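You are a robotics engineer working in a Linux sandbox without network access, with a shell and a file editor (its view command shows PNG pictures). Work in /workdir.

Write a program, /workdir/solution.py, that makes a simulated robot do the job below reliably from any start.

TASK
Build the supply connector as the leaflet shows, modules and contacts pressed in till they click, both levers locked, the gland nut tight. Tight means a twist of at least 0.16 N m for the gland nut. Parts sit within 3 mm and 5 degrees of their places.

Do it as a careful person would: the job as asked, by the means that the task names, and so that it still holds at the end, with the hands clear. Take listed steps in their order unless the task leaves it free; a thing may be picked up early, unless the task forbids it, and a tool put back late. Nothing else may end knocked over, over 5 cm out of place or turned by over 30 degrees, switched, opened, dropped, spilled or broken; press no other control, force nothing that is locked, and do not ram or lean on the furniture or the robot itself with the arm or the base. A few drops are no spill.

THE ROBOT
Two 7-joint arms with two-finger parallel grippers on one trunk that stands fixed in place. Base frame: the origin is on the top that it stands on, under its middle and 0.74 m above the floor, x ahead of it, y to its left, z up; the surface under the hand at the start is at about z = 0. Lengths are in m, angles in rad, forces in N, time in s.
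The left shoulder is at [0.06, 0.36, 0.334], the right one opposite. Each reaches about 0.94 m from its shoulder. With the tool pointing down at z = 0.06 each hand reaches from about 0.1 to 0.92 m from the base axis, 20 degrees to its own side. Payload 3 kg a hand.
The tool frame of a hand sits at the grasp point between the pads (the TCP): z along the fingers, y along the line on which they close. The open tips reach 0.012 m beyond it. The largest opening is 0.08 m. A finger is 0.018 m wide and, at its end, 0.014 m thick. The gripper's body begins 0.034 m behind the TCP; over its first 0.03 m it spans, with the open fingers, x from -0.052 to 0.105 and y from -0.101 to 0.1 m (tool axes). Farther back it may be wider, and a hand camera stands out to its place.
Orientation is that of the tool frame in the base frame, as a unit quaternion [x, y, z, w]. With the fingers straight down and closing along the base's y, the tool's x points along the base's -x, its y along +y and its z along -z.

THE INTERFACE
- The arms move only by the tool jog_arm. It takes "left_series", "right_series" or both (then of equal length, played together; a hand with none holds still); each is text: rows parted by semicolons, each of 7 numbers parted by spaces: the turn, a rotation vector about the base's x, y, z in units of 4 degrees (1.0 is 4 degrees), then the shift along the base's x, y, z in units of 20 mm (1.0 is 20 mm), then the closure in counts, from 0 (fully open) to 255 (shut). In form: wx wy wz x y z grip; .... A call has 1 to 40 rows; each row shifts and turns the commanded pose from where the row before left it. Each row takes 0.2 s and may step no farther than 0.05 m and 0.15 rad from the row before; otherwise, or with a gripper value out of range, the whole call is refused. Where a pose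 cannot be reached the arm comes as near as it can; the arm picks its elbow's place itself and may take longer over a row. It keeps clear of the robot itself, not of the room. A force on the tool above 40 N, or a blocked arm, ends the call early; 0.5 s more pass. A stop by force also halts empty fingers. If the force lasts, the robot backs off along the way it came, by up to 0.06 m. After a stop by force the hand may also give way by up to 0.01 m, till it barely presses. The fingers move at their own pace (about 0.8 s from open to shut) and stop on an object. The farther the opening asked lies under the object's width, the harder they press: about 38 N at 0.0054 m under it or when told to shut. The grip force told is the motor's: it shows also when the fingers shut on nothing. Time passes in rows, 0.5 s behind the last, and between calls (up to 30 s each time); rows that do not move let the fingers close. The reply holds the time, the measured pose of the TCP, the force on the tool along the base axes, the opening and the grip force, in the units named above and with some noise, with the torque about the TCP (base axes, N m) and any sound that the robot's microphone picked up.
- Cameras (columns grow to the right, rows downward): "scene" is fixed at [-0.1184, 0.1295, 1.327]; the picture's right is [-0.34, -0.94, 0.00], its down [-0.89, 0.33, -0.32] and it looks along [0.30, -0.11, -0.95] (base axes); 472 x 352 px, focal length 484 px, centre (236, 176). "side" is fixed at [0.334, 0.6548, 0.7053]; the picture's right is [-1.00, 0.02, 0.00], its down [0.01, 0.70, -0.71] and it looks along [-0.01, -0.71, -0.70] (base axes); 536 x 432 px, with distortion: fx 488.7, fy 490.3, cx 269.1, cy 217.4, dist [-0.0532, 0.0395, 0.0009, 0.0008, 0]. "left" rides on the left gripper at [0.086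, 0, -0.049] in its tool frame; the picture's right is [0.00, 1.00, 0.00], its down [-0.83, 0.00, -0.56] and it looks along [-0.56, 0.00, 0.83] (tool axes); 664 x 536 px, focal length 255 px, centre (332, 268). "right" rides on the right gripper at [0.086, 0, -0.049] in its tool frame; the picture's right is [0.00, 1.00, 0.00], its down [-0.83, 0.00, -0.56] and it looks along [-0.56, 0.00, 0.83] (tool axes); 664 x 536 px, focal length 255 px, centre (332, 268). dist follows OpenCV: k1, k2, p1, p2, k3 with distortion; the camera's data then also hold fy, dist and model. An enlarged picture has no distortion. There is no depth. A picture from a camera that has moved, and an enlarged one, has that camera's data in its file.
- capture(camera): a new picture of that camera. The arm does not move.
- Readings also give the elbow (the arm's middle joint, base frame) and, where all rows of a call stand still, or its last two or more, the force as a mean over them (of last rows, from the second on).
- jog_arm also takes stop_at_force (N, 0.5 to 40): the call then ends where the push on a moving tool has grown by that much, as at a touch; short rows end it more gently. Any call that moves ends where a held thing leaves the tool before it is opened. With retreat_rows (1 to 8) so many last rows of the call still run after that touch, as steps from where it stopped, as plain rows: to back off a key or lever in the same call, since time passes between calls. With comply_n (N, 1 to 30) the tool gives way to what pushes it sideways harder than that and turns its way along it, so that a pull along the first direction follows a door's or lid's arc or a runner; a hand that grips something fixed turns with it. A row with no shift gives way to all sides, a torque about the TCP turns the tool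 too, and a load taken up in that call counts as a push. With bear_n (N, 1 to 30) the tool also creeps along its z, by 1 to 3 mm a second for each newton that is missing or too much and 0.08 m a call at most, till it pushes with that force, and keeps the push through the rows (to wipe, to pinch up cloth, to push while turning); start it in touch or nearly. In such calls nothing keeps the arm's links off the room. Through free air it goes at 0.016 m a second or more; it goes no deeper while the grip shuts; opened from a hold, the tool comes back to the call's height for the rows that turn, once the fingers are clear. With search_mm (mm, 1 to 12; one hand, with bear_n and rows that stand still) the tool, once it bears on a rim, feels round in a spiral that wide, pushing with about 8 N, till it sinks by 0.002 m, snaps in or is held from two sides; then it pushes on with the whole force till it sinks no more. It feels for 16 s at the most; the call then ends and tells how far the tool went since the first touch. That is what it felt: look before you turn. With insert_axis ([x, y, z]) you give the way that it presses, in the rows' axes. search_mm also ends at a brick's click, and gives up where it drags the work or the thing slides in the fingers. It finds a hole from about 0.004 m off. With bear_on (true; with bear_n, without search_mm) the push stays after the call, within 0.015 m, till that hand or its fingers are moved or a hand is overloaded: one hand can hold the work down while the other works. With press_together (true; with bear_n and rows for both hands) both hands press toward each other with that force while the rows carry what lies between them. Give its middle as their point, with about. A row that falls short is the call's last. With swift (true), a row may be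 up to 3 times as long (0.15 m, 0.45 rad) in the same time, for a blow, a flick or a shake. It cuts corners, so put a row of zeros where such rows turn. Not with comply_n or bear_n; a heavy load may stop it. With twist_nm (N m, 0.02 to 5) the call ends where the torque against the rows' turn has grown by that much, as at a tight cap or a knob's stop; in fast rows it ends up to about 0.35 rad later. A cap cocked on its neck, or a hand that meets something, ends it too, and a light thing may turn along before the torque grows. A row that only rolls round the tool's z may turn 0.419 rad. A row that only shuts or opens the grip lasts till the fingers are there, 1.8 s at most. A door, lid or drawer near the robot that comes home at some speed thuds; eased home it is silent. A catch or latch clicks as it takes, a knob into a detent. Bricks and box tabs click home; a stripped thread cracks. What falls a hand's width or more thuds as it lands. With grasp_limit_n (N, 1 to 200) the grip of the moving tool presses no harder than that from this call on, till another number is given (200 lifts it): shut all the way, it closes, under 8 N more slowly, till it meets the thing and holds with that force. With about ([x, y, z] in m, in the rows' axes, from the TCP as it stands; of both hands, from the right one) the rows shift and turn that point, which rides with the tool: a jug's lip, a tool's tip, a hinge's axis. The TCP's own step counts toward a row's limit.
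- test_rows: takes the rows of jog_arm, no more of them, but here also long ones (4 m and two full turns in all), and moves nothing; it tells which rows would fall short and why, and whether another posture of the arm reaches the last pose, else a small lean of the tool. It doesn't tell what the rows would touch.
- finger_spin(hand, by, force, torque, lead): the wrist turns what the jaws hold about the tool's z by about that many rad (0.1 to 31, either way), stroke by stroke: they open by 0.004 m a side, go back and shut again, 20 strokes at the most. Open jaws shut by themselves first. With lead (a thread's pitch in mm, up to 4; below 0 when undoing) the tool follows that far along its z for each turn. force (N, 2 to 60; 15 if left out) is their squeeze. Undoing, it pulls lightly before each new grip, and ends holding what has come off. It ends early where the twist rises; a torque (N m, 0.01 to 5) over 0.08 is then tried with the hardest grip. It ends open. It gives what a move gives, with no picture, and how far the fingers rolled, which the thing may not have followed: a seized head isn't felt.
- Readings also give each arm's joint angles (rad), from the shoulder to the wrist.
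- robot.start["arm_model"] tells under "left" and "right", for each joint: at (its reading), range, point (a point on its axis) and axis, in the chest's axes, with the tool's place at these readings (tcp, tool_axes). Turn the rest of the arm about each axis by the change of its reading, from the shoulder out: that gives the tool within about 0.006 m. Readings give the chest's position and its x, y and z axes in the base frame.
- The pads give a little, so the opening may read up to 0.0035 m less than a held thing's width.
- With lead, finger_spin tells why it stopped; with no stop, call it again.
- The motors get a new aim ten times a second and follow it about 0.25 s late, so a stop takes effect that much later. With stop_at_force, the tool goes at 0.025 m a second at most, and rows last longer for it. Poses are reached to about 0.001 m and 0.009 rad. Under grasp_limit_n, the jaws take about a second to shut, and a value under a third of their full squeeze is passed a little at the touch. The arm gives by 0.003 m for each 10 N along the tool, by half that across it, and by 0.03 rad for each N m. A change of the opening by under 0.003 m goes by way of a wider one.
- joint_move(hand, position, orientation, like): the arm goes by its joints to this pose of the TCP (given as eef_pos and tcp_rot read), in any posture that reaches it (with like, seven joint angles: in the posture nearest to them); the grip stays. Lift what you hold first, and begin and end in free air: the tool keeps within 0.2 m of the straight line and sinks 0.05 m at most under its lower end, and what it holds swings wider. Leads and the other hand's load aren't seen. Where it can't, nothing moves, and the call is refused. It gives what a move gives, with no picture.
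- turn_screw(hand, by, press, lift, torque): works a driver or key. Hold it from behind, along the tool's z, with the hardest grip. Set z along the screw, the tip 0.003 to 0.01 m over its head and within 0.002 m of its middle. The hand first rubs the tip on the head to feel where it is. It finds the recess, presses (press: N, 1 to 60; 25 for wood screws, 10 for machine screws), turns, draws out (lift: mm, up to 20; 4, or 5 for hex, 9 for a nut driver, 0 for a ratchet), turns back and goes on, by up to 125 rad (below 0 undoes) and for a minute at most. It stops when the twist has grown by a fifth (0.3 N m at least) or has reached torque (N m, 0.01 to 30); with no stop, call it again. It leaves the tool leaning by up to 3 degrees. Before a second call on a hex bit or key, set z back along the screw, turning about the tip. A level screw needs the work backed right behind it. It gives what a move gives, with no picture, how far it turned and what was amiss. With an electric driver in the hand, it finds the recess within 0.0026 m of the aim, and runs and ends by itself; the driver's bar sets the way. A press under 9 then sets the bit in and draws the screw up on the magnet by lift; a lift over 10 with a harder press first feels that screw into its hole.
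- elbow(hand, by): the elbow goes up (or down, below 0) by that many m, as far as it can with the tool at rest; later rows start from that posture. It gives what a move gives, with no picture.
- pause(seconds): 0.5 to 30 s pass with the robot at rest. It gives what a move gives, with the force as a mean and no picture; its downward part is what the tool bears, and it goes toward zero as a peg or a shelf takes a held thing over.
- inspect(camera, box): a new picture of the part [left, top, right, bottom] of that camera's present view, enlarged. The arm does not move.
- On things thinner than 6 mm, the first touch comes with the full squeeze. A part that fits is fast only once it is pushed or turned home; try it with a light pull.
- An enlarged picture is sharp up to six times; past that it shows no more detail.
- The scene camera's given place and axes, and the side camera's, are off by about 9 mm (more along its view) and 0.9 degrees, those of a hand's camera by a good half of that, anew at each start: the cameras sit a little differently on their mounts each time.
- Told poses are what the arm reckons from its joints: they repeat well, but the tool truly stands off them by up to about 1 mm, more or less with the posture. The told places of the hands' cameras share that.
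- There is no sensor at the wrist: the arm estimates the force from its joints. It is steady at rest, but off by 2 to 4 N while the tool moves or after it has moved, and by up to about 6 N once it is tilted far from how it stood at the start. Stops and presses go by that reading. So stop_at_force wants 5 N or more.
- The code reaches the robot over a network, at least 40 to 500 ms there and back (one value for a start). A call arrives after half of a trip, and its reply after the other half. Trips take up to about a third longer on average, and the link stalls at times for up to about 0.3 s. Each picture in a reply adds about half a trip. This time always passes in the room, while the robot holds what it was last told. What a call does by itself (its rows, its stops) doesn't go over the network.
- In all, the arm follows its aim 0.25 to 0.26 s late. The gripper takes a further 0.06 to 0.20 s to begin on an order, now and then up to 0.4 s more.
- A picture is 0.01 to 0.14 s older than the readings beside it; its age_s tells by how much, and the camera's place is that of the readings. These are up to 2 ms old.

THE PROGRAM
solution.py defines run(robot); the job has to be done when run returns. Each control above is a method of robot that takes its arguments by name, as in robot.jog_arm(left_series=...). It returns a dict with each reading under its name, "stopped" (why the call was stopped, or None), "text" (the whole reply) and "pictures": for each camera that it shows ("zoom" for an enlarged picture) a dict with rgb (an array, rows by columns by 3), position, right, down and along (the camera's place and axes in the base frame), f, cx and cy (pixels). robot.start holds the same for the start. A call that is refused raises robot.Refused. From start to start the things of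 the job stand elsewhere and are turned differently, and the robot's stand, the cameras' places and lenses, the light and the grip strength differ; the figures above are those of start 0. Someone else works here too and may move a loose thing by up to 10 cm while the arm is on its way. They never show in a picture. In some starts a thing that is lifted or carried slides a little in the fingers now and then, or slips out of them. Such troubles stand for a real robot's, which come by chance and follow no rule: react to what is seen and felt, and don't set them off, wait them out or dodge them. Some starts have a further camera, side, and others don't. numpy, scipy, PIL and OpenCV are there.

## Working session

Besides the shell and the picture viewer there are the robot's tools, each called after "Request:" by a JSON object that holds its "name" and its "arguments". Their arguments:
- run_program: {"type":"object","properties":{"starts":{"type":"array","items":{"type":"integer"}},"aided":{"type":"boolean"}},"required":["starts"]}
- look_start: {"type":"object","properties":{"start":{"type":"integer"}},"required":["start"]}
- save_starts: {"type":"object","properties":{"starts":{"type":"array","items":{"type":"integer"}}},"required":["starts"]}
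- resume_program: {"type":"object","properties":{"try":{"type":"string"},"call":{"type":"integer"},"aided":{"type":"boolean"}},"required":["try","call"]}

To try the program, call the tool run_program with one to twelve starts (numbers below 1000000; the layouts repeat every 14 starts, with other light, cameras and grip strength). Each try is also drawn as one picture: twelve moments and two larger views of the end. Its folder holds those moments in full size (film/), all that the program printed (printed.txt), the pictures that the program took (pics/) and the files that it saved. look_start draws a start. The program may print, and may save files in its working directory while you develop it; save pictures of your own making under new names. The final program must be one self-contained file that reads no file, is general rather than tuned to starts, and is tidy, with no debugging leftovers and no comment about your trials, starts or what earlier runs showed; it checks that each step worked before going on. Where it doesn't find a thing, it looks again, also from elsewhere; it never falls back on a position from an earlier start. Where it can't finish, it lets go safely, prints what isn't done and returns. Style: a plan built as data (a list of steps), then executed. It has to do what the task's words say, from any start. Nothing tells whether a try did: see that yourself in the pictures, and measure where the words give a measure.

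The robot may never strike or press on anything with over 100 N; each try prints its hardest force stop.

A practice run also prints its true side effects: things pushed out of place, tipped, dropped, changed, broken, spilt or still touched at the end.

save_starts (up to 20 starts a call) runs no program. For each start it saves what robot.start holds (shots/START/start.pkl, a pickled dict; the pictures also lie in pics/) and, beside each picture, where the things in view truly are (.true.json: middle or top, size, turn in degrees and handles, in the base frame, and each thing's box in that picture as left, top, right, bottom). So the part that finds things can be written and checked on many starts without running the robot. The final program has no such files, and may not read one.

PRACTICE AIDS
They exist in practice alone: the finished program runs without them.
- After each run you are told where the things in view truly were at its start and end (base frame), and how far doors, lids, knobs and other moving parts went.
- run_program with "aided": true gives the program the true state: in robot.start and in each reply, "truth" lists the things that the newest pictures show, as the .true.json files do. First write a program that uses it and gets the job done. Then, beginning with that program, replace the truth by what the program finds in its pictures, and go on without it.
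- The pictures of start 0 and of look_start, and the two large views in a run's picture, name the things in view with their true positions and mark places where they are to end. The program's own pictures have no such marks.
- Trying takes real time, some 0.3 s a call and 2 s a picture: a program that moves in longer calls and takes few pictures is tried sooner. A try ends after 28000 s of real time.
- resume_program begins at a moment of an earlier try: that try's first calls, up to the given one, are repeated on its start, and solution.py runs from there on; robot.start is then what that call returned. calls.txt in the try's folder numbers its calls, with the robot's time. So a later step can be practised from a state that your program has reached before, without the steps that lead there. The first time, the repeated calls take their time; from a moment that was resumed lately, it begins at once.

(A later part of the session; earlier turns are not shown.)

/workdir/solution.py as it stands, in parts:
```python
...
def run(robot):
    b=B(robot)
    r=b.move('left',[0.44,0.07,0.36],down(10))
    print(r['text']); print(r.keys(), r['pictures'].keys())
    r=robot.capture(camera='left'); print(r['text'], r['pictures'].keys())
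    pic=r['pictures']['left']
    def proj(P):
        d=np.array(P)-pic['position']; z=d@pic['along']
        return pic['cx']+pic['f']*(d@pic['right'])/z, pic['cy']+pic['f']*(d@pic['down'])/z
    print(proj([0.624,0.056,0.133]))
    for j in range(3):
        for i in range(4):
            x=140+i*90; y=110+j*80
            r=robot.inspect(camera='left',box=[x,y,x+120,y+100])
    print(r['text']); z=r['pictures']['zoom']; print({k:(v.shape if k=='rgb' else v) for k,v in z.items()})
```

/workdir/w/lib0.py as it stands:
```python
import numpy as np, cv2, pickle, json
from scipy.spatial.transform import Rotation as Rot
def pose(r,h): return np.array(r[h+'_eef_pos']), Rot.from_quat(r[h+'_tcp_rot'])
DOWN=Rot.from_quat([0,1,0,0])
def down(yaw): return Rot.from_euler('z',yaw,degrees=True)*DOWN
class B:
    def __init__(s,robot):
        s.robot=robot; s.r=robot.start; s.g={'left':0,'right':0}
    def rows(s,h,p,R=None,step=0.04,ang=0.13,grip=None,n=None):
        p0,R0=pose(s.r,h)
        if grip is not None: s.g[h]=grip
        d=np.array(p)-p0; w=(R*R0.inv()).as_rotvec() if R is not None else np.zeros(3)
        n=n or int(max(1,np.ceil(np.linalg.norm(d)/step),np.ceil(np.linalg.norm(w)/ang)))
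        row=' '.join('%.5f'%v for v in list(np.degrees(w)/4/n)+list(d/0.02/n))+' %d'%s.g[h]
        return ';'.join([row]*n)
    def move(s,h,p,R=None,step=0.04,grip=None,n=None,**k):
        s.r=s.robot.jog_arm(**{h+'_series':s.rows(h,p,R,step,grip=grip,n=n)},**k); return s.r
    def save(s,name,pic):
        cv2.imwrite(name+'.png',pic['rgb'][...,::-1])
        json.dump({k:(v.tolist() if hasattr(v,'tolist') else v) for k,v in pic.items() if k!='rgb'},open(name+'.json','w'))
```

View /workdir/w/st.png

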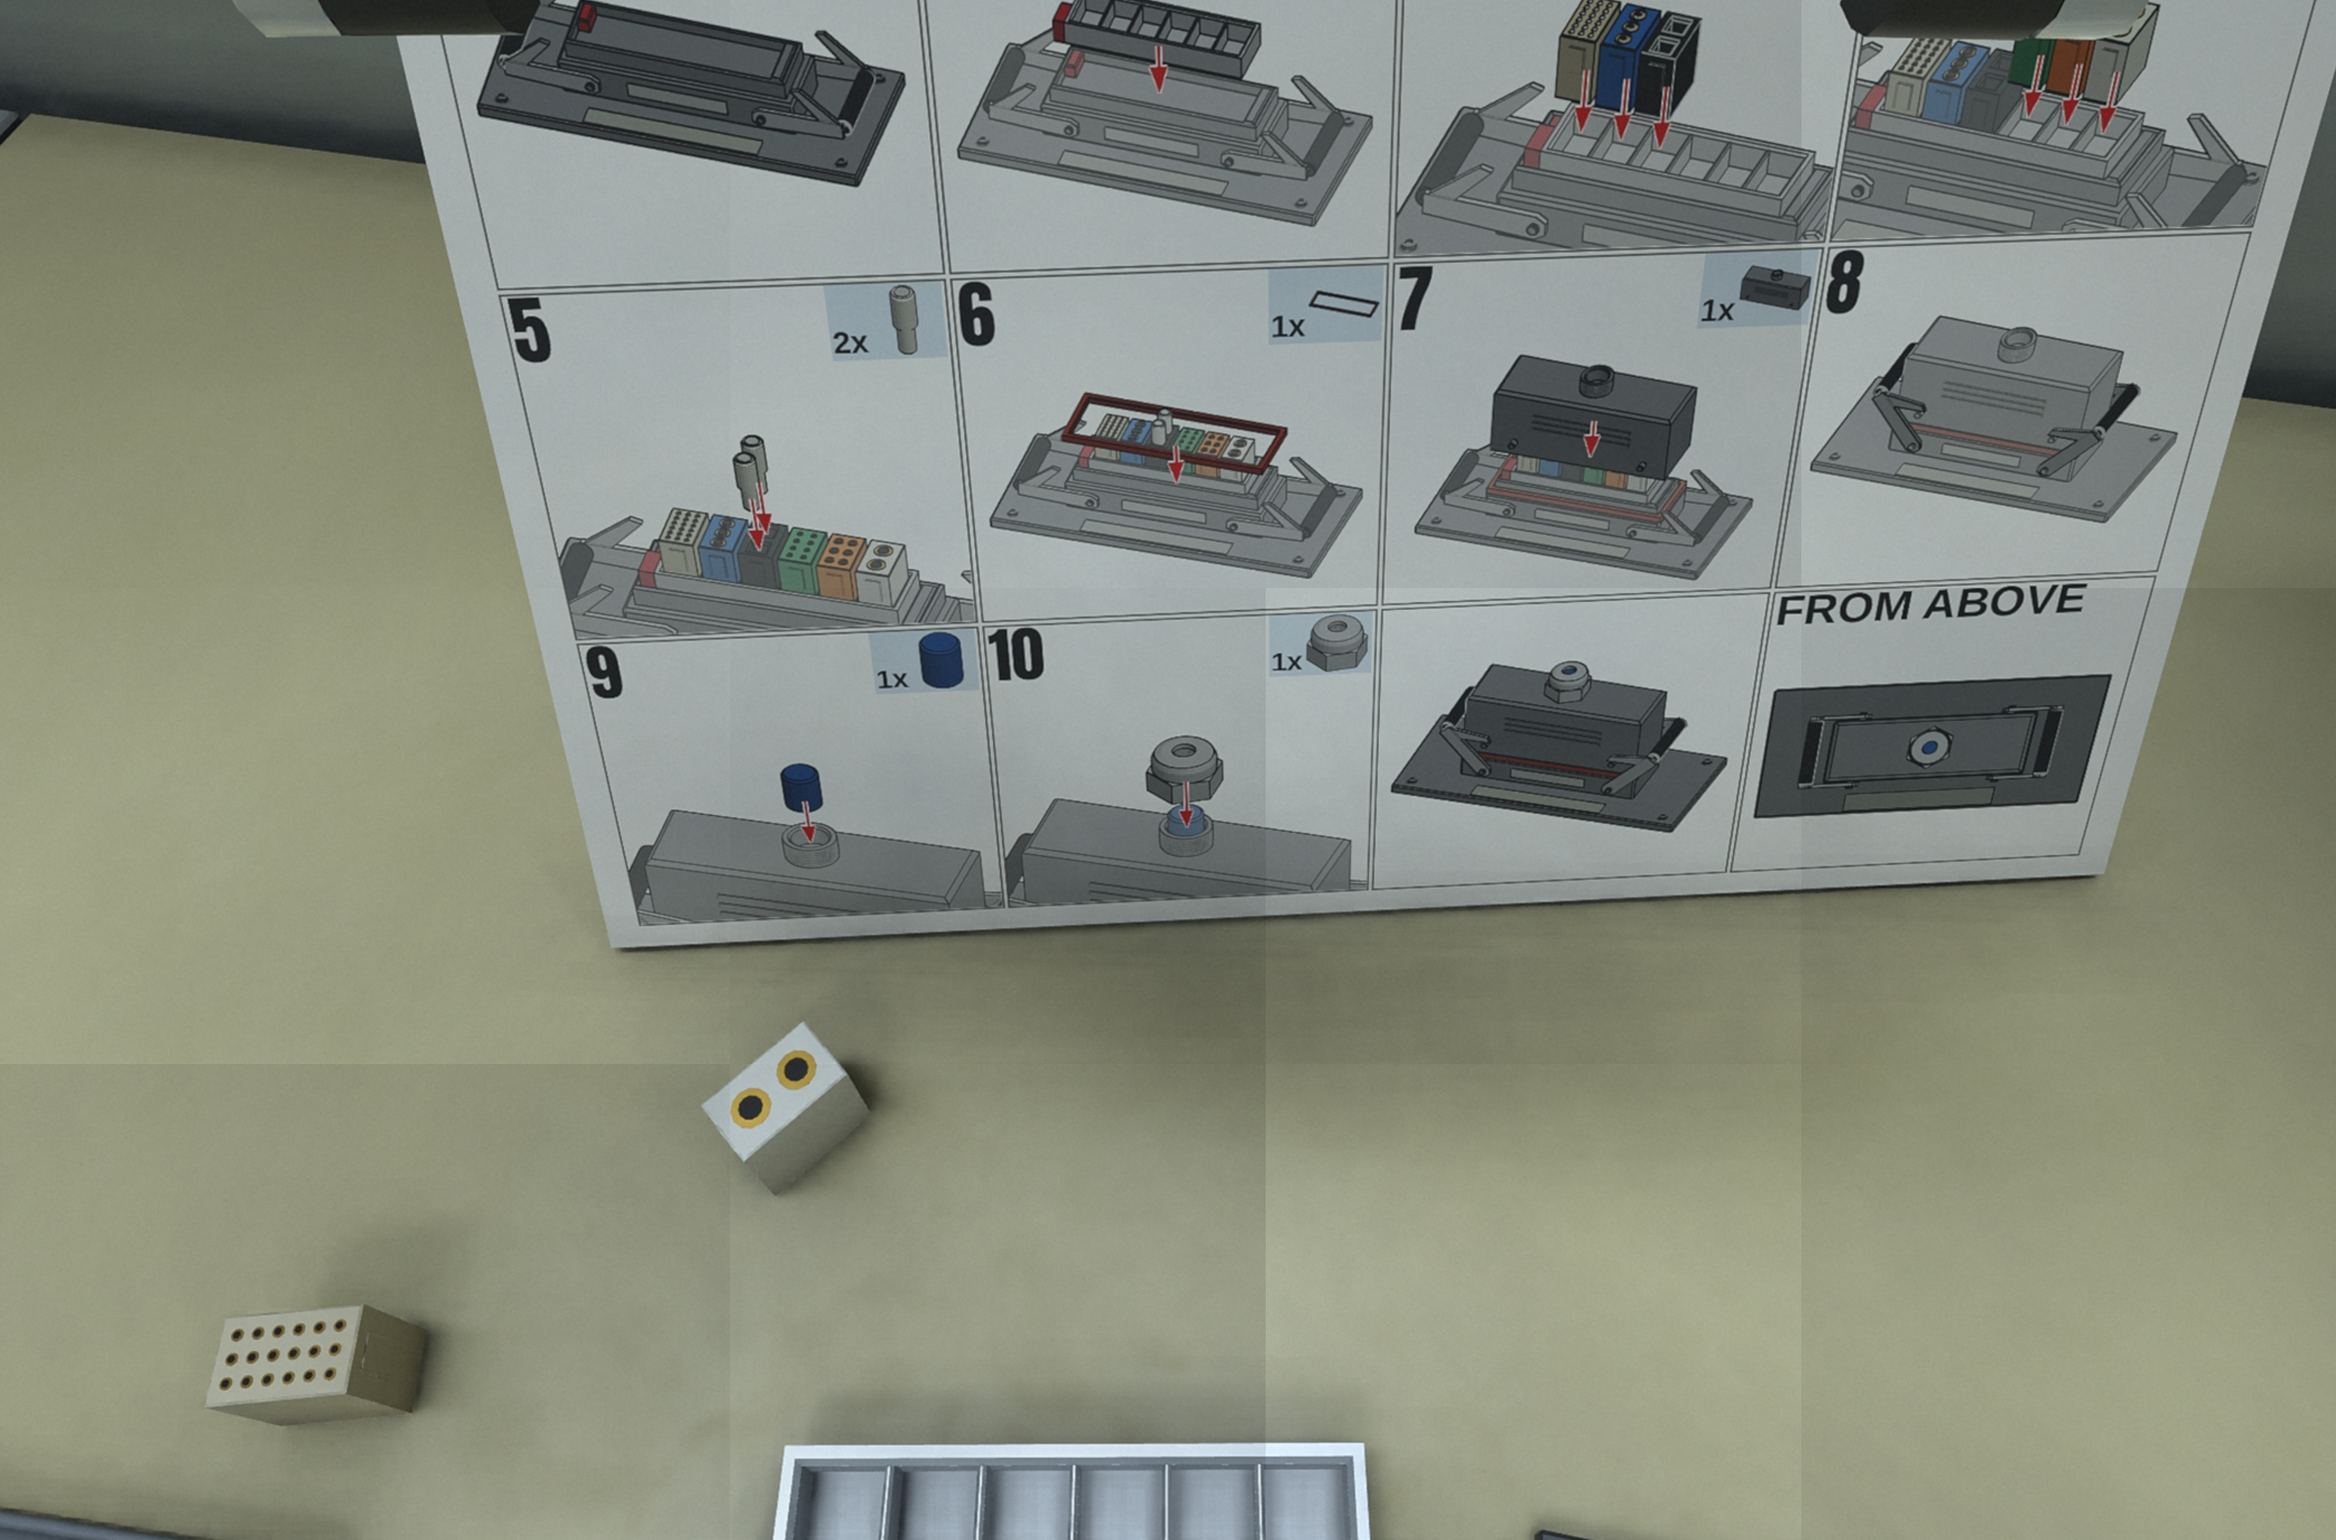

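View /workdir/w/m4.png

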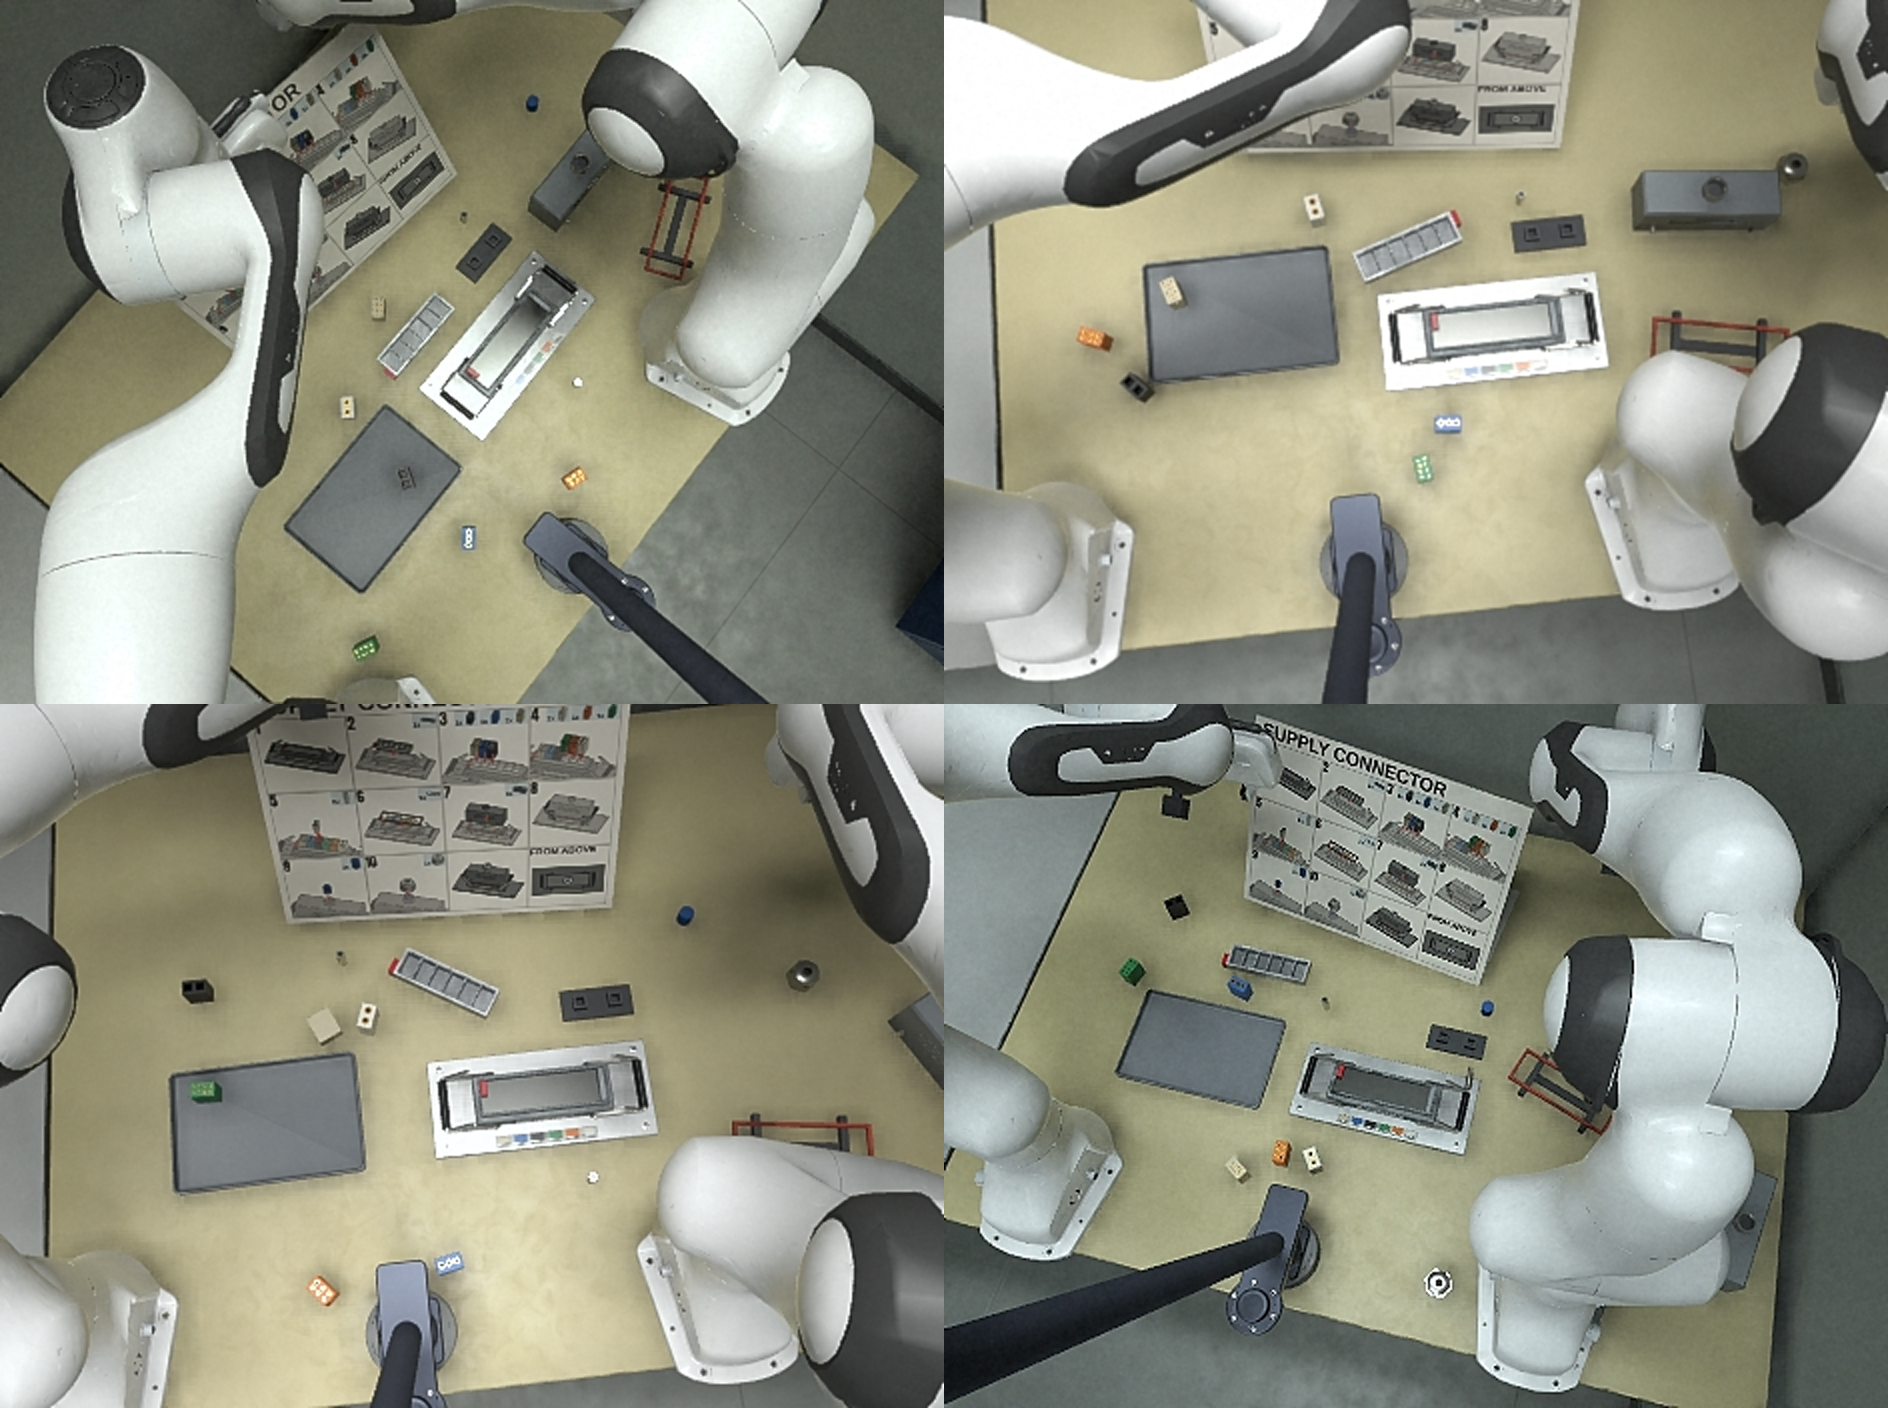

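View /workdir/w/m8.png

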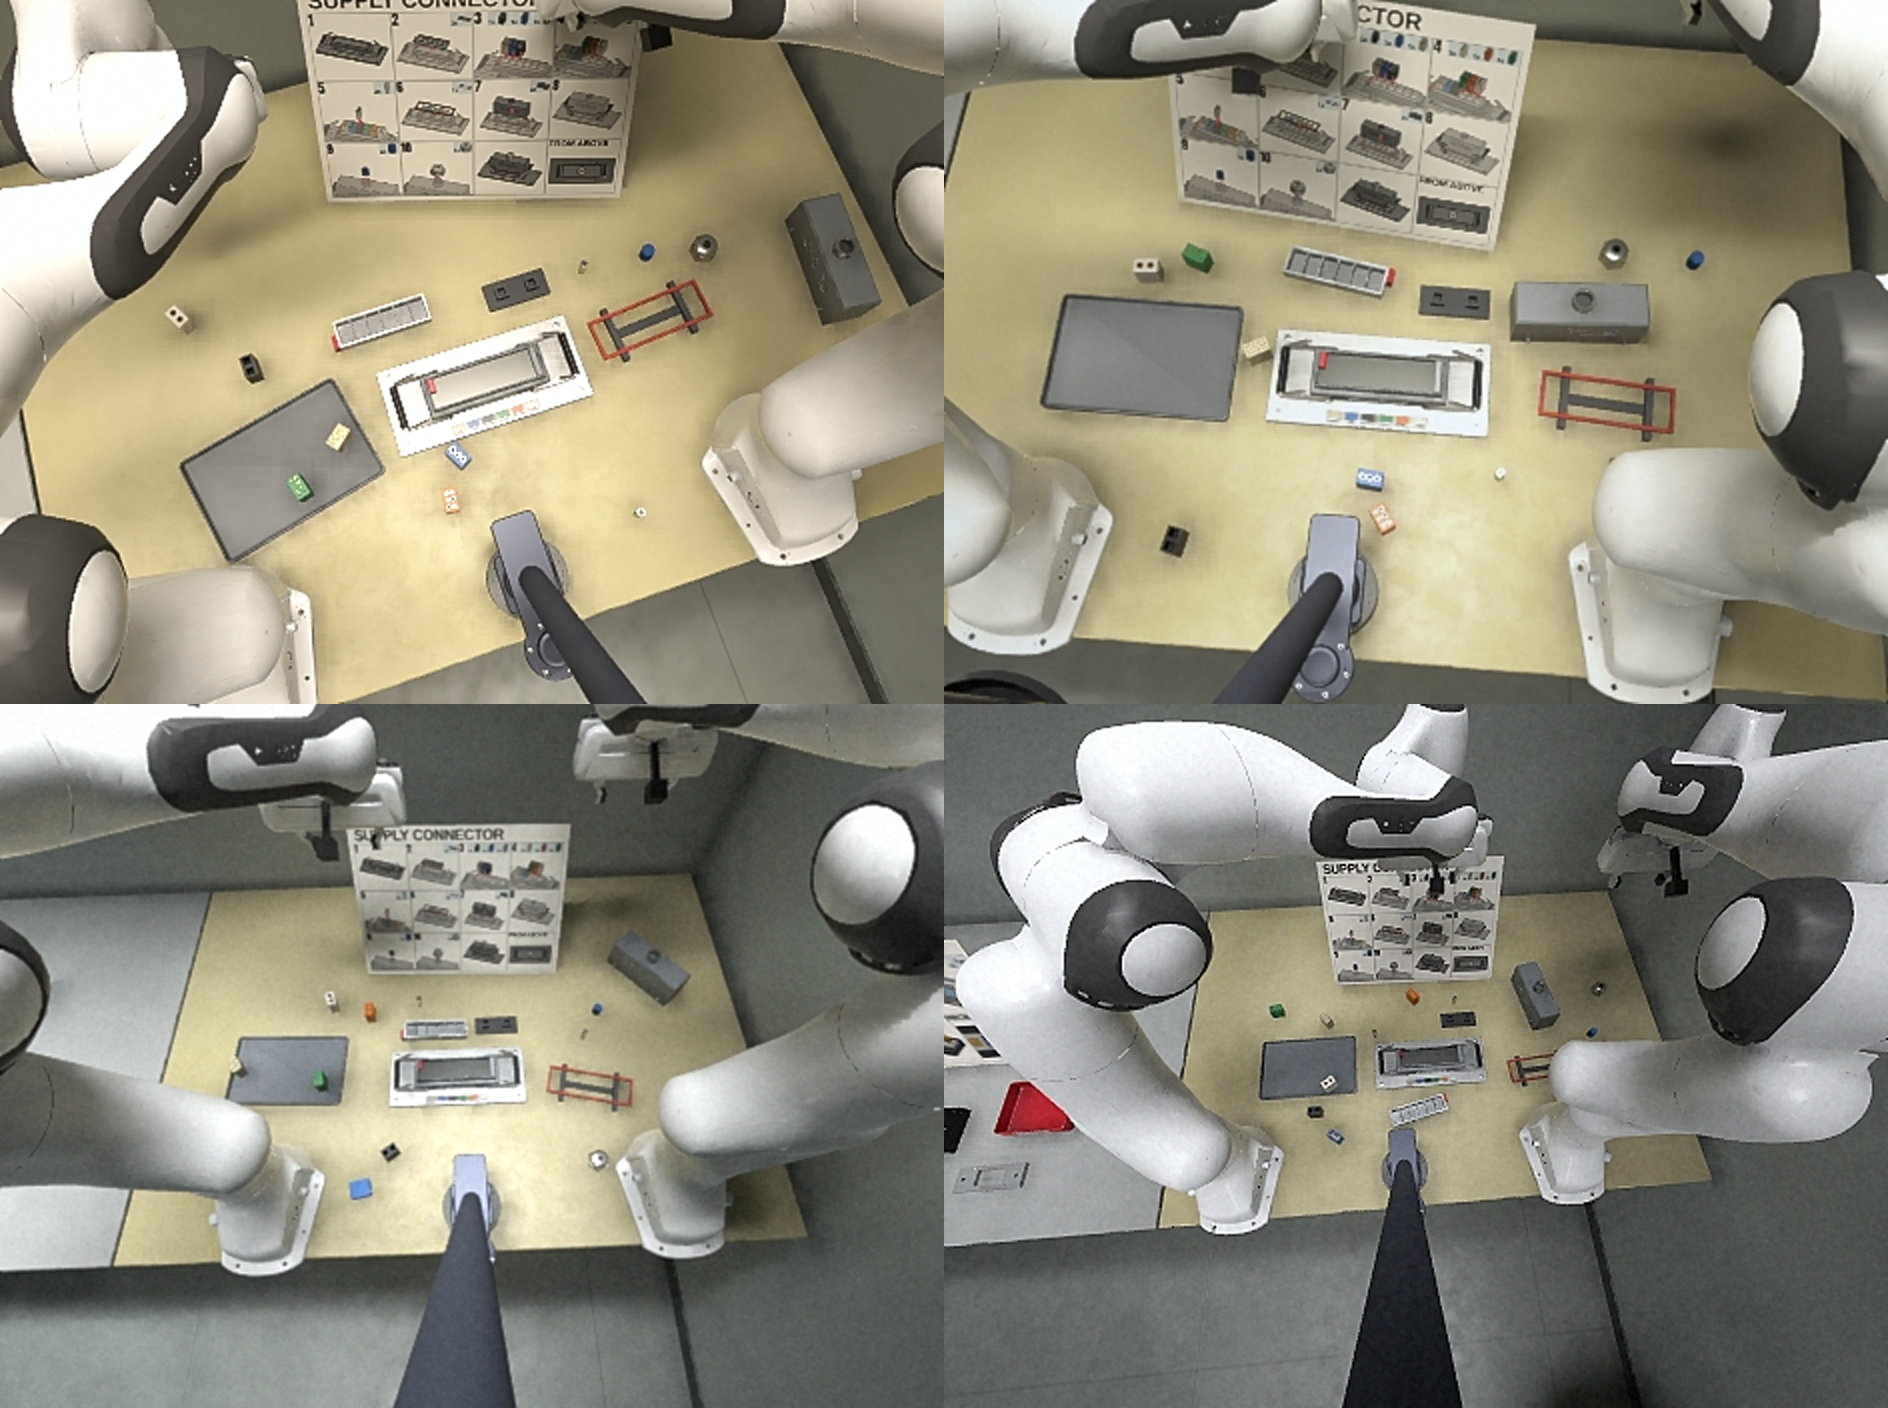

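Request:
{"name": "save_starts", "arguments": {"starts": [14,15,20,21,24,27,28,34,35,38,41,1006,1007,1008,5003,5004,77777,77778,123456,999999]}}

```text
shots/14: start.pkl, pics/000_scene.true.json, pics/000_right.true.json, pics/000_left.true.json, pics/000_side.true.json
shots/15: start.pkl, pics/000_scene.true.json, pics/000_right.true.json, pics/000_left.true.json, pics/000_side.true.json
shots/20: start.pkl, pics/000_scene.true.json, pics/000_right.true.json, pics/000_left.true.json, pics/000_side.true.json
shots/21: start.pkl, pics/000_scene.true.json, pics/000_right.true.json, pics/000_left.true.json, pics/000_side.true.json
shots/24: start.pkl, pics/000_scene.true.json, pics/000_right.true.json, pics/000_left.true.json, pics/000_side.true.json
shots/27: start.pkl, pics/000_scene.true.json, pics/000_right.true.json, pics/000_left.true.json, pics/000_side.true.json
shots/28: start.pkl, pics/000_scene.true.json, pics/000_right.true.json, pics/000_left.true.json, pics/000_side.true.json
shots/34: start.pkl, pics/000_scene.true.json, pics/000_right.true.json, pics/000_left.true.json, pics/000_side.true.json
shots/35: start.pkl, pics/000_scene.true.json, pics/000_right.true.json, pics/000_left.true.json, pics/000_side.true.json
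shots/38: start.pkl, pics/000_scene.true.json, pics/000_right.true.json, pics/000_left.true.json, pics/000_side.true.json
shots/41: start.pkl, pics/000_scene.true.json, pics/000_right.true.json, pics/000_left.true.json, pics/000_side.true.json
shots/1006: start.pkl, pics/000_scene.true.json, pics/000_right.true.json, pics/000_left.true.json, pics/000_side.true.json
shots/1007: start.pkl, pics/000_scene.true.json, pics/000_right.true.json, pics/000_left.true.json, pics/000_side.true.json
shots/1008: start.pkl, pics/000_scene.true.json, pics/000_right.true.json, pics/000_left.true.json, pics/000_side.true.json
shots/5003: start.pkl, pics/000_scene.true.json, pics/000_right.true.json, pics/000_left.true.json, pics/000_side.true.json
shots/5004: start.pkl, pics/000_scene.true.json, pics/000_right.true.json, pics/000_left.true.json, pics/000_side.true.json
shots/77777: start.pkl, pics/000_scene.true.json, pics/000_right.true.json, pics/000_left.true.json, pics/000_side.true.json
shots/77778: start.pkl, pics/000_scene.true.json, pics/000_right.true.json, pics/000_left.true.json, pics/000_side.true.json
shots/123456: start.pkl, pics/000_scene.true.json, pics/000_right.true.json, pics/000_left.true.json, pics/000_side.true.json
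shots/999999: start.pkl, pics/000_scene.true.json, pics/000_right.true.json, pics/000_left.true.json, pics/000_side.true.json
```

```bash
cd /workdir; python3 - <<'E'
import json,glob,pickle,os,numpy as np
from scipy.spatial.transform import Rotation as Rot
ids=sorted(int(os.path.basename(p)) for p in glob.glob('shots/*'))
for i in sorted(ids,key=lambda i:(i%14,i)):
    s=pickle.load(open(f'shots/{i}/start.pkl','rb'))
    d={}
    for f in glob.glob(f'/workdir/shots/{i}/pics/*.true.json'):
        for t in json.load(open(f))['things']: d[t['name']]=t
    o=f"{i%14:2d} {i:6d} fr {d['module frame']['centre']} {d['module frame']['yaw']} "
    for h in ('left','right'):
        p=s['pictures'][h]; R=Rot.from_quat(s[h+'_tcp_rot'])
        o+=f"{np.round(R.inv().apply(p['position']-np.array(s[h+'_eef_pos'])),3)} {np.round(R.inv().apply(p['along']),2)} f{p['f']:.0f} {p['rgb'].shape[:2]} {'D' if 'dist' in p else ''} "
    p=s['pictures']['scene']
    o+=f"sc {np.round(p['position'],2)} {p['f']:.0f} {'D' if 'dist' in p else ''} {list(s['pictures'])[3:]} L{np.round(s['left_eef_pos'],2)} R{np.round(s['right_eef_pos'],2)} {s['chest position']}"
    print(o.replace('  ',' '))
E
```

```text
 0   0 fr [0.367, 0.086, 0.009] -79.0 [ 0.086 0.  -0.049] [-0.56 -0.  0.83] f255 (536, 664) [ 0.086 0.  -0.05 ] [-0.56 -0.  0.83] f255 (536, 664) sc [-0.12 0.13 1.33] 484 ['side'] L[0.54 0.29 0.35] R[ 0.61 -0.33 0.26] [0.0002, -0.0, 0.3341]
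 0   14 fr [0.367, 0.086, 0.009] -79.0 [ 0.086 -0.001 -0.049] [-0.56 0.  0.83] f255 (536, 664) [ 0.086 -0.  -0.05 ] [-0.56 0.  0.83] f255 (536, 664) sc [-0.01 0.12 0.99] 352 ['side'] L[0.55 0.2 0.32] R[ 0.54 -0.22 0.3 ] [-0.0001, 0.0, 0.3342]
 0   28 fr [0.367, 0.086, 0.009] -79.0 [ 0.086 0.  -0.049] [-0.56 0.  0.83] f255 (536, 664) [ 0.086 0.  -0.05 ] [-0.56 0.  0.83] f255 (536, 664) sc [ 0.03 -0.12 1.06] 365 ['side'] L[0.62 0.29 0.32] R[ 0.51 -0.24 0.27] [-0.0001, 0.0, 0.3341]
 0  1008 fr [0.367, 0.086, 0.009] -79.0 [ 0.085 0.  -0.049] [-0.56 0.  0.83] f255 (536, 664) [ 0.086 0.  -0.05 ] [-0.56 0.  0.83] f255 (536, 664) sc [ 0.12 -0.11 1.08] 479 ['side'] L[0.6 0.28 0.35] R[ 0.57 -0.24 0.35] [-0.0, 0.0001, 0.3341]
 1   1 fr [0.379, -0.127, 0.009] -77.0 [ 0.086 0.  -0.049] [-0.56 -0.  0.83] f255 (536, 664) [ 0.086 0.001 -0.05 ] [-0.56 -0.  0.83] f255 (536, 664) sc [0.04 0.05 1.13] 274 ['side'] L[ 0.48 -0.02 0.35] R[ 0.16 -0.65 0.28] [-0.0001, 0.0001, 0.334]
 1   15 fr [0.379, -0.127, 0.009] -77.0 [ 0.085 0.  -0.049] [-0.56 0.  0.83] f255 (536, 664) [ 0.086 -0.  -0.05 ] [-0.56 -0.  0.83] f255 (536, 664) sc [-0.06 0.05 1.13] 286 ['side'] L[ 0.6 -0.06 0.3 ] R[ 0.41 -0.52 0.36] [0.0001, -0.0001, 0.334]
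 2   2 fr [0.368, 0.004, 0.009] 89.0 [ 0.086 -0.001 -0.049] [-0.56 0.  0.83] f255 (536, 664) [ 0.086 -0.  -0.05 ] [-0.56 -0.  0.83] f255 (536, 664) sc [ 0.15 -0.16 1.49] 484 ['side'] L[0.6 0.  0.32] R[ 0.41 -0.34 0.31] [0.0001, 0.0002, 0.3341]
 3   3 fr [0.355, 0.114, 0.009] -87.0 [ 0.086 0.001 -0.049] [-0.56 0.  0.83] f255 (536, 664) [ 0.086 0.  -0.05 ] [-0.56 0.  0.83] f255 (536, 664) sc [-0.01 0.06 1.11] 470 ['side'] L[ 0.55 -0.1  0.27] R[ 0.38 -0.48 0.34] [0.0, -0.0001, 0.3341]
 4   4 fr [0.369, -0.101, 0.009] -91.0 [ 0.086 -0.  -0.049] [-0.56 -0.  0.83] f255 (536, 664) [ 0.086 -0.  -0.049] [-0.56 0.  0.83] f255 (536, 664) sc [ 0.19 -0.  1.14] 388 ['side'] L[ 0.55 -0.05 0.35] R[ 0.69 -0.36 0.24] [0.0002, 0.0, 0.334]
 4 123456 fr [0.369, -0.101, 0.009] -91.0 [ 0.086 0.001 -0.05 ] [-0.56 0.  0.83] f255 (536, 664) [ 0.086 0.  -0.049] [-0.56 0.  0.83] f255 (536, 664) sc [-0.1 -0.01 0.88] 235 ['side'] L[ 0.55 -0.1  0.29] R[ 0.69 -0.36 0.29] [0.0001, 0.0, 0.3341]
 5   5 fr [0.37, -0.092, 0.009] 108.0 [ 0.087 0.  -0.049] [-0.56 -0.  0.83] f255 (536, 664) [ 0.086 -0.  -0.049] [-0.56 -0.  0.83] f255 (536, 664) sc [ 0.03 -0.08 1.16] 484 ['side'] L[ 0.48 -0.05 0.36] R[ 0.39 -0.58 0.27] [-0.0, 0.0001, 0.3341]
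 5  5003 fr [0.37, -0.092, 0.009] 108.0 [ 0.086 0.  -0.049] [-0.56 0.  0.83] f255 (536, 664) [ 0.086 0.  -0.05 ] [-0.56 0.  0.83] f255 (536, 664) sc [-0.1 -0.02 0.88] 202 ['side'] L[ 0.48 -0.  0.27] R[ 0.4 -0.44 0.35] [0.0, 0.0001, 0.3339]
 6   6 fr [0.417, -0.077, 0.009] -122.0 [ 0.085 -0.  -0.047] [-0.56 0.  0.83] f255 (536, 664) [ 0.085 0.  -0.05 ] [-0.56 0.  0.83] f255 (536, 664) sc [ 0.02 -0.09 1.09] 456 ['side'] L[0.67 0.02 0.29] R[ 0.43 -0.47 0.36] [-0.0001, 0.0001, 0.334]
 6   20 fr [0.417, -0.077, 0.009] -122.0 [ 0.085 0.  -0.049] [-0.56 0.  0.83] f255 (536, 664) [ 0.085 0.  -0.05 ] [-0.56 0.  0.83] f255 (536, 664) sc [ 0.08 -0.  1.1 ] 401 ['side'] L[0.57 0.  0.33] R[ 0.38 -0.43 0.35] [0.0, 0.0002, 0.3338]
 6   34 fr [0.417, -0.077, 0.009] -122.0 [ 0.087 0.  -0.05 ] [-0.56 0.  0.83] f255 (536, 664) [ 0.086 0.  -0.05 ] [-0.56 -0.  0.83] f255 (536, 664) sc [ 0.03 -0.04 1.11] 449 ['side'] L[0.55 0.01 0.31] R[ 0.46 -0.38 0.36] [-0.0001, -0.0001, 0.3339]
 6  5004 fr [0.417, -0.077, 0.009] -122.0 [ 0.085 0.001 -0.049] [-0.56 -0.  0.83] f255 (536, 664) [ 0.086 0.  -0.049] [-0.56 -0.  0.83] f255 (536, 664) sc [ 0.1 -0.33 1.5 ] 484 ['side'] L[ 0.58 -0.02 0.3 ] R[ 0.5 -0.43 0.3 ] [0.0001, -0.0, 0.334]
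 7   7 fr [0.426, 0.161, 0.009] -90.0 [ 0.086 -0.  -0.049] [-0.56 0.  0.83] f255 (536, 664) [ 0.086 0.  -0.05 ] [-0.56 -0.  0.83] f255 (536, 664) sc [-0.09 -0.21 1.13] 392 ['side'] L[0.54 0.22 0.29] R[ 0.6 -0.31 0.26] [-0.0, 0.0, 0.334]
 7   21 fr [0.426, 0.161, 0.009] -90.0 [ 0.086 -0.001 -0.049] [-0.56 -0.  0.83] f255 (536, 664) [ 0.085 -0.  -0.048] [-0.56 0.  0.83] f255 (536, 664) sc [-0.1  0.08 1.13] 424 ['side'] L[0.5 0.26 0.28] R[ 0.47 -0.23 0.32] [0.0001, 0.0001, 0.334]
 7   35 fr [0.426, 0.161, 0.009] -90.0 [ 0.086 -0.  -0.049] [-0.56 0.  0.83] f255 (536, 664) [ 0.086 -0.  -0.05 ] [-0.56 -0.  0.83] f255 (536, 664) sc [-0.2 -0.14 1.45] 484 ['side'] L[0.58 0.25 0.27] R[ 0.64 -0.26 0.28] [0.0002, 0.0, 0.3341]
 7 77777 fr [0.426, 0.161, 0.009] -90.0 [ 0.086 0.  -0.049] [-0.56 -0.  0.83] f255 (536, 664) [ 0.085 -0.  -0.05 ] [-0.56 -0.  0.83] f255 (536, 664) sc [-0.22 -0.23 1.44] 484 ['side'] L[0.65 0.22 0.36] R[ 0.6 -0.21 0.35] [0.0, -0.0002, 0.3342]
 7 999999 fr [0.426, 0.161, 0.009] -90.0 [ 0.086 -0.001 -0.049] [-0.56 0.  0.83] f255 (536, 664) [ 0.086 -0.  -0.05 ] [-0.56 0.  0.83] f255 (536, 664) sc [-0.08 0.  1.16] 484 ['side'] L[0.5 0.16 0.36] R[ 0.49 -0.27 0.28] [-0.0001, -0.0, 0.334]
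 8   8 fr [0.381, 0.08, 0.009] -89.0 [ 0.086 0.001 -0.049] [-0.56 0.  0.83] f255 (536, 664) [ 0.086 0.  -0.05 ] [-0.56 0.  0.83] f255 (536, 664) sc [0.03 0.07 1.09] 412 ['side'] L[0.52 0.22 0.31] R[ 0.58 -0.29 0.27] [-0.0001, -0.0001, 0.334]
 8 77778 fr [0.381, 0.079, 0.009] -89.0 [ 0.086 0.001 -0.049] [-0.56 0.  0.83] f255 (536, 664) [ 0.086 0.  -0.05 ] [-0.56 0.  0.83] f255 (536, 664) sc [0.  0.11 1.07] 473 ['side'] L[0.58 0.17 0.34] R[ 0.48 -0.24 0.32] [-0.0001, -0.0, 0.3339]
 9   9 fr [0.396, 0.035, 0.009] 80.0 [ 0.086 -0.  -0.049] [-0.56 0.  0.83] f255 (536, 664) [ 0.086 0.  -0.05 ] [-0.56 0.  0.83] f255 (536, 664) sc [-0.07 -0.08 1.1 ] 463 ['side'] L[0.55 0.11 0.26] R[ 0.55 -0.36 0.36] [-0.0002, -0.0001, 0.3341]
10   10 fr [0.36, 0.066, 0.009] -90.0 [ 0.086 0.  -0.049] [-0.56 0.  0.83] f255 (536, 664) [ 0.086 0.  -0.05 ] [-0.56 -0.  0.83] f255 (536, 664) sc [-0.1 -0.  0.88] 231 ['side'] L[0.51 0.17 0.36] R[ 0.59 -0.28 0.36] [-0.0002, 0.0, 0.334]
10   24 fr [0.36, 0.066, 0.009] -91.0 [ 0.085 -0.001 -0.049] [-0.56 -0.  0.83] f255 (536, 664) [ 0.086 -0.001 -0.05 ] [-0.56 -0.  0.83] f255 (536, 664) sc [-0.2  0.12 1.14] 420 ['side'] L[0.52 0.19 0.29] R[ 0.55 -0.18 0.27] [-0.0, 0.0, 0.3338]
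10   38 fr [0.36, 0.066, 0.009] -91.0 [ 0.085 -0.  -0.049] [-0.56 0.  0.83] f255 (536, 664) [ 0.086 -0.  -0.05 ] [-0.56 0.  0.83] f255 (536, 664) sc [-0.07 0.  1.19] 484 ['side'] L[0.57 0.3 0.27] R[ 0.56 -0.21 0.34] [-0.0, 0.0001, 0.334]
11   11 fr [0.136, -0.045, 0.009] 103.0 [ 0.086 0.001 -0.049] [-0.56 0.  0.83] f255 (536, 664) [ 0.086 0.  -0.05 ] [-0.56 0.  0.83] f255 (536, 664) sc [-0.1 -0.01 0.88] 194 ['side'] L[ 0.51 -0.09 0.33] R[ 0.48 -0.5  0.33] [-0.0, -0.0, 0.334]
12   12 fr [0.399, -0.016, 0.009] 137.0 [ 0.086 0.001 -0.049] [-0.56 -0.  0.83] f255 (536, 664) [ 0.086 0.  -0.05 ] [-0.56 -0.  0.83] f255 (536, 664) sc [-0.13 -0.1  1.13] 384 ['side'] L[0.56 0.04 0.36] R[ 0.44 -0.53 0.33] [-0.0001, -0.0001, 0.334]
12  1006 fr [0.399, -0.016, 0.009] 137.0 [ 0.089 -0.  -0.048] [-0.56 0.  0.83] f255 (536, 664) [ 0.086 -0.  -0.05 ] [-0.56 0.  0.83] f255 (536, 664) sc [-0.09 0.01 1.13] 355 ['side'] L[0.56 0.02 0.27] R[ 0.44 -0.48 0.36] [-0.0002, -0.0001, 0.334]
13   13 fr [0.068, 0.154, 0.009] 47.0 [ 0.086 0.  -0.049] [-0.56 0.  0.83] f255 (536, 664) [ 0.087 0.  -0.05 ] [-0.56 -0.  0.83] f255 (536, 664) sc [0.04 0.1 1.15] 340 ['side'] L[0.46 0.3 0.31] R[ 0.56 -0.15 0.31] [0.0001, -0.0, 0.3342]
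13   27 fr [0.068, 0.154, 0.009] 47.0 [ 0.086 -0.  -0.049] [-0.56 0.  0.83] f255 (536, 664) [ 0.086 -0.  -0.05 ] [-0.56 0.  0.83] f255 (536, 664) sc [-0.1 -0.01 0.87] 182 ['side'] L[0.56 0.33 0.27] R[ 0.6 -0.14 0.36] [-0.0001, 0.0001, 0.334]
13   41 fr [0.068, 0.154, 0.009] 47.0 [ 0.086 -0.001 -0.049] [-0.56 0.  0.83] f255 (536, 664) [ 0.086 -0.  -0.05 ] [-0.56 0.  0.83] f255 (536, 664) sc [ 0.04 -0.08 1.17] 460 ['side'] L[0.47 0.28 0.31] R[ 0.62 -0.16 0.34] [-0.0, -0.0, 0.334]
13  1007 fr [0.068, 0.154, 0.009] 47.0 [ 0.086 -0.  -0.049] [-0.56 0.  0.83] f255 (536, 664) [ 0.086 0.  -0.049] [-0.56 0.  0.83] f255 (536, 664) sc [-0.16 0.1  1.13] 340 ['side'] L[0.54 0.39 0.3 ] R[ 0.53 -0.15 0.36] [0.0001, -0.0, 0.3341]
```

Request:
{"name": "look_start", "arguments": {"start": 13}}

```text
clock: 0.0
left_eef_pos: [0.457, 0.2953, 0.3053]
left_tcp_rot: [0.001, 1.0, 0.0, -0.001]
left_contact_force: [0.0, 0.0, 0.0]
left_torque: [0.0, 0.0, 0.0]
left_opening: 0.08
left_grasp_force: 0.1
left_joint angles: [0.106, -0.412, 0.054, 2.569, 0.024, 0.984, 0.14]
left_elbow: [0.0091, 0.3609, 0.6569]
right_eef_pos: [0.5585, -0.1495, 0.3054]
right_tcp_rot: [0.0, 1.0, 0.0, 0.0]
right_contact_force: [0.0, 0.0, 0.0]
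right_torque: [0.0, 0.0, 0.0]
right_opening: 0.08
right_grasp_force: 0.0
right_joint angles: [0.319, 0.007, 0.08, 2.131, 0.0, 1.004, 0.4]
right_elbow: [0.1379, -0.3272, 0.649]
chest position: [0.0001, -0.0, 0.3342]
chest axes: [[1.0, 0.0, 0.0], [0.0, 1.0, 0.0], [0.0, 0.0, 1.0]]
pictures: runs/004_start13/pics/000_scene.png, runs/004_start13/pics/000_right.png, runs/004_start13/pics/000_left.png, runs/004_start13/pics/000_side.png
```

View /workdir/runs/004_start13/pics/000_side.png

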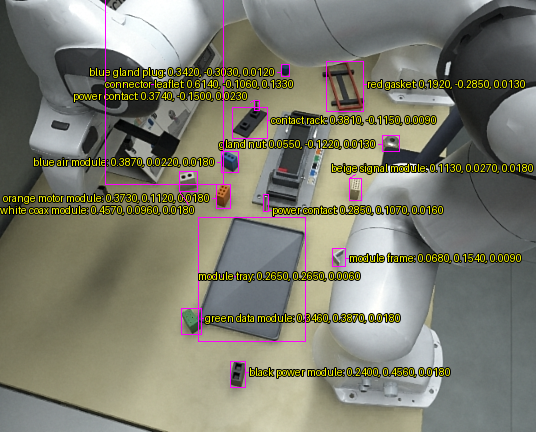

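```bash
cd /workdir; cat >> w/lib0.py <<'E'
CAM=np.array([0.086,0,-0.0495])
def proj(pic,P):
    d=np.array(P)-pic['position']; z=d@pic['along']
    return np.array([pic['cx']+pic['f']*(d@pic['right'])/z, pic['cy']+pic['f']*(d@pic['down'])/z]),z
def viewpose(T,yaw,dist,el=20,lean=0):
    # camera sees T at angle el from the vertical
    R=down(yaw)*Rot.from_euler('y',lean,degrees=True)
    d=Rot.from_euler('z',yaw,degrees=True).apply([np.sin(np.radians(el)),0,-np.cos(np.radians(el))])
    return np.array(T)-d*dist-R.apply(CAM),R
def zoom(b,h,T,rad,name):
    p,R=pose(b.r,h)
    pic=dict(position=p+R.apply(CAM),right=R.apply([0,1,0]),down=R.apply([-0.8265,0,-0.563]),along=R.apply([-0.563,0,0.8265]),f=254.9,cx=332,cy=268)
    (u,v),z=proj(pic,T); w=max(rad*255/z,56); hh=w*536/664
    u=np.clip(u,w,664-w); v=np.clip(v,hh,536-hh)
    r=b.robot.inspect(camera=h,box=[int(u-w),int(v-hh),int(u+w),int(v+hh)])
    z=dict(r['pictures']['zoom']); z['tcp']=b.r[h+'_eef_pos']; z['quat']=b.r[h+'_tcp_rot']; z['q']=b.r[h+'_joint angles']; z['hand']=h
    b.save(name,z); return z
def go(b,h,p,R):
    b.move(h,p,R); b.move(h,p,R,n=2)
    p1,R1=pose(b.r,h); print(h,np.round(p,3),np.round((p1-p)*1e3,1),round(np.degrees((R1*R.inv()).magnitude()),2),b.r['stopped'])
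E
cat w/lib0.py > solution.py; cat >> solution.py <<'E'
def run(robot):
    b=B(robot)
    Bc=np.array([0.255,0.02,0.02])
    h='left'
    k=0
    for yaw,dist,el,lean in [(0,0.26,5,0),(0,0.22,35,0),(-45,0.22,30,0),(-90,0.22,35,0),(-90,0.24,5,0),(-135,0.22,30,0),(-180,0.22,30,0),(-180,0.22,50,0),(0,0.2,55,-10),(45,0.22,35,0),(0,0.3,0,25)]:
        p,R=viewpose(Bc,yaw,dist,el,lean); go(b,h,p,R)
        zoom(b,h,Bc,0.15,f'base{k}_a')
        for j,dy in enumerate([0.085,0,-0.085]): zoom(b,h,Bc+[0,dy,0],0.06,f'base{k}_{j}')
        k+=1
    for name,T,rad in [('frame',[0.367,0.086,0.009],0.08),('black',[0.263,0.19,0.018],0.03),('green',[0.234,0.285,0.022],0.03),('beige',[0.371,0.259,0.018],0.03),('white',[0.446,0.172,0.018],0.03)]:
        for k,(yaw,dist,el) in enumerate([(0,0.17,5),(0,0.19,42),(-90,0.19,42),(-170,0.19,42)] if name in('frame','black') else [(0,0.19,42),(-90,0.17,5)]):
            p,R=viewpose(T,yaw,dist,el); go(b,h,p,R); zoom(b,h,T,rad,f'{name}{k}')
    go(b,h,[0.4,0.4,0.3],down(0))
    h='right'
    go(b,h,[0.45,-0.33,0.26],down(0))
    for name,T,rad in [('hood',[0.449,-0.334,0.05],0.1),('nut',[0.349,-0.339,0.013],0.03),('gasket',[0.216,-0.255,0.013],0.1),('plug',[0.35,-0.139,0.012],0.03),('contact',[0.323,-0.054,0.017],0.03),('rack',[0.37,-0.065,0.009],0.05)]:
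        for k,(yaw,dist,el) in enumerate([(0,0.2,5),(0,0.22,42),(90,0.22,42),(45,0.22,25)]):
            if name=='gasket' and k==1: yaw=170
            p,R=viewpose(T,yaw,dist+(0.04 if name=='hood' else 0),el); go(b,h,p,R); zoom(b,h,T,rad,f'{name}{k}')
E
```

```text
(no output)
```

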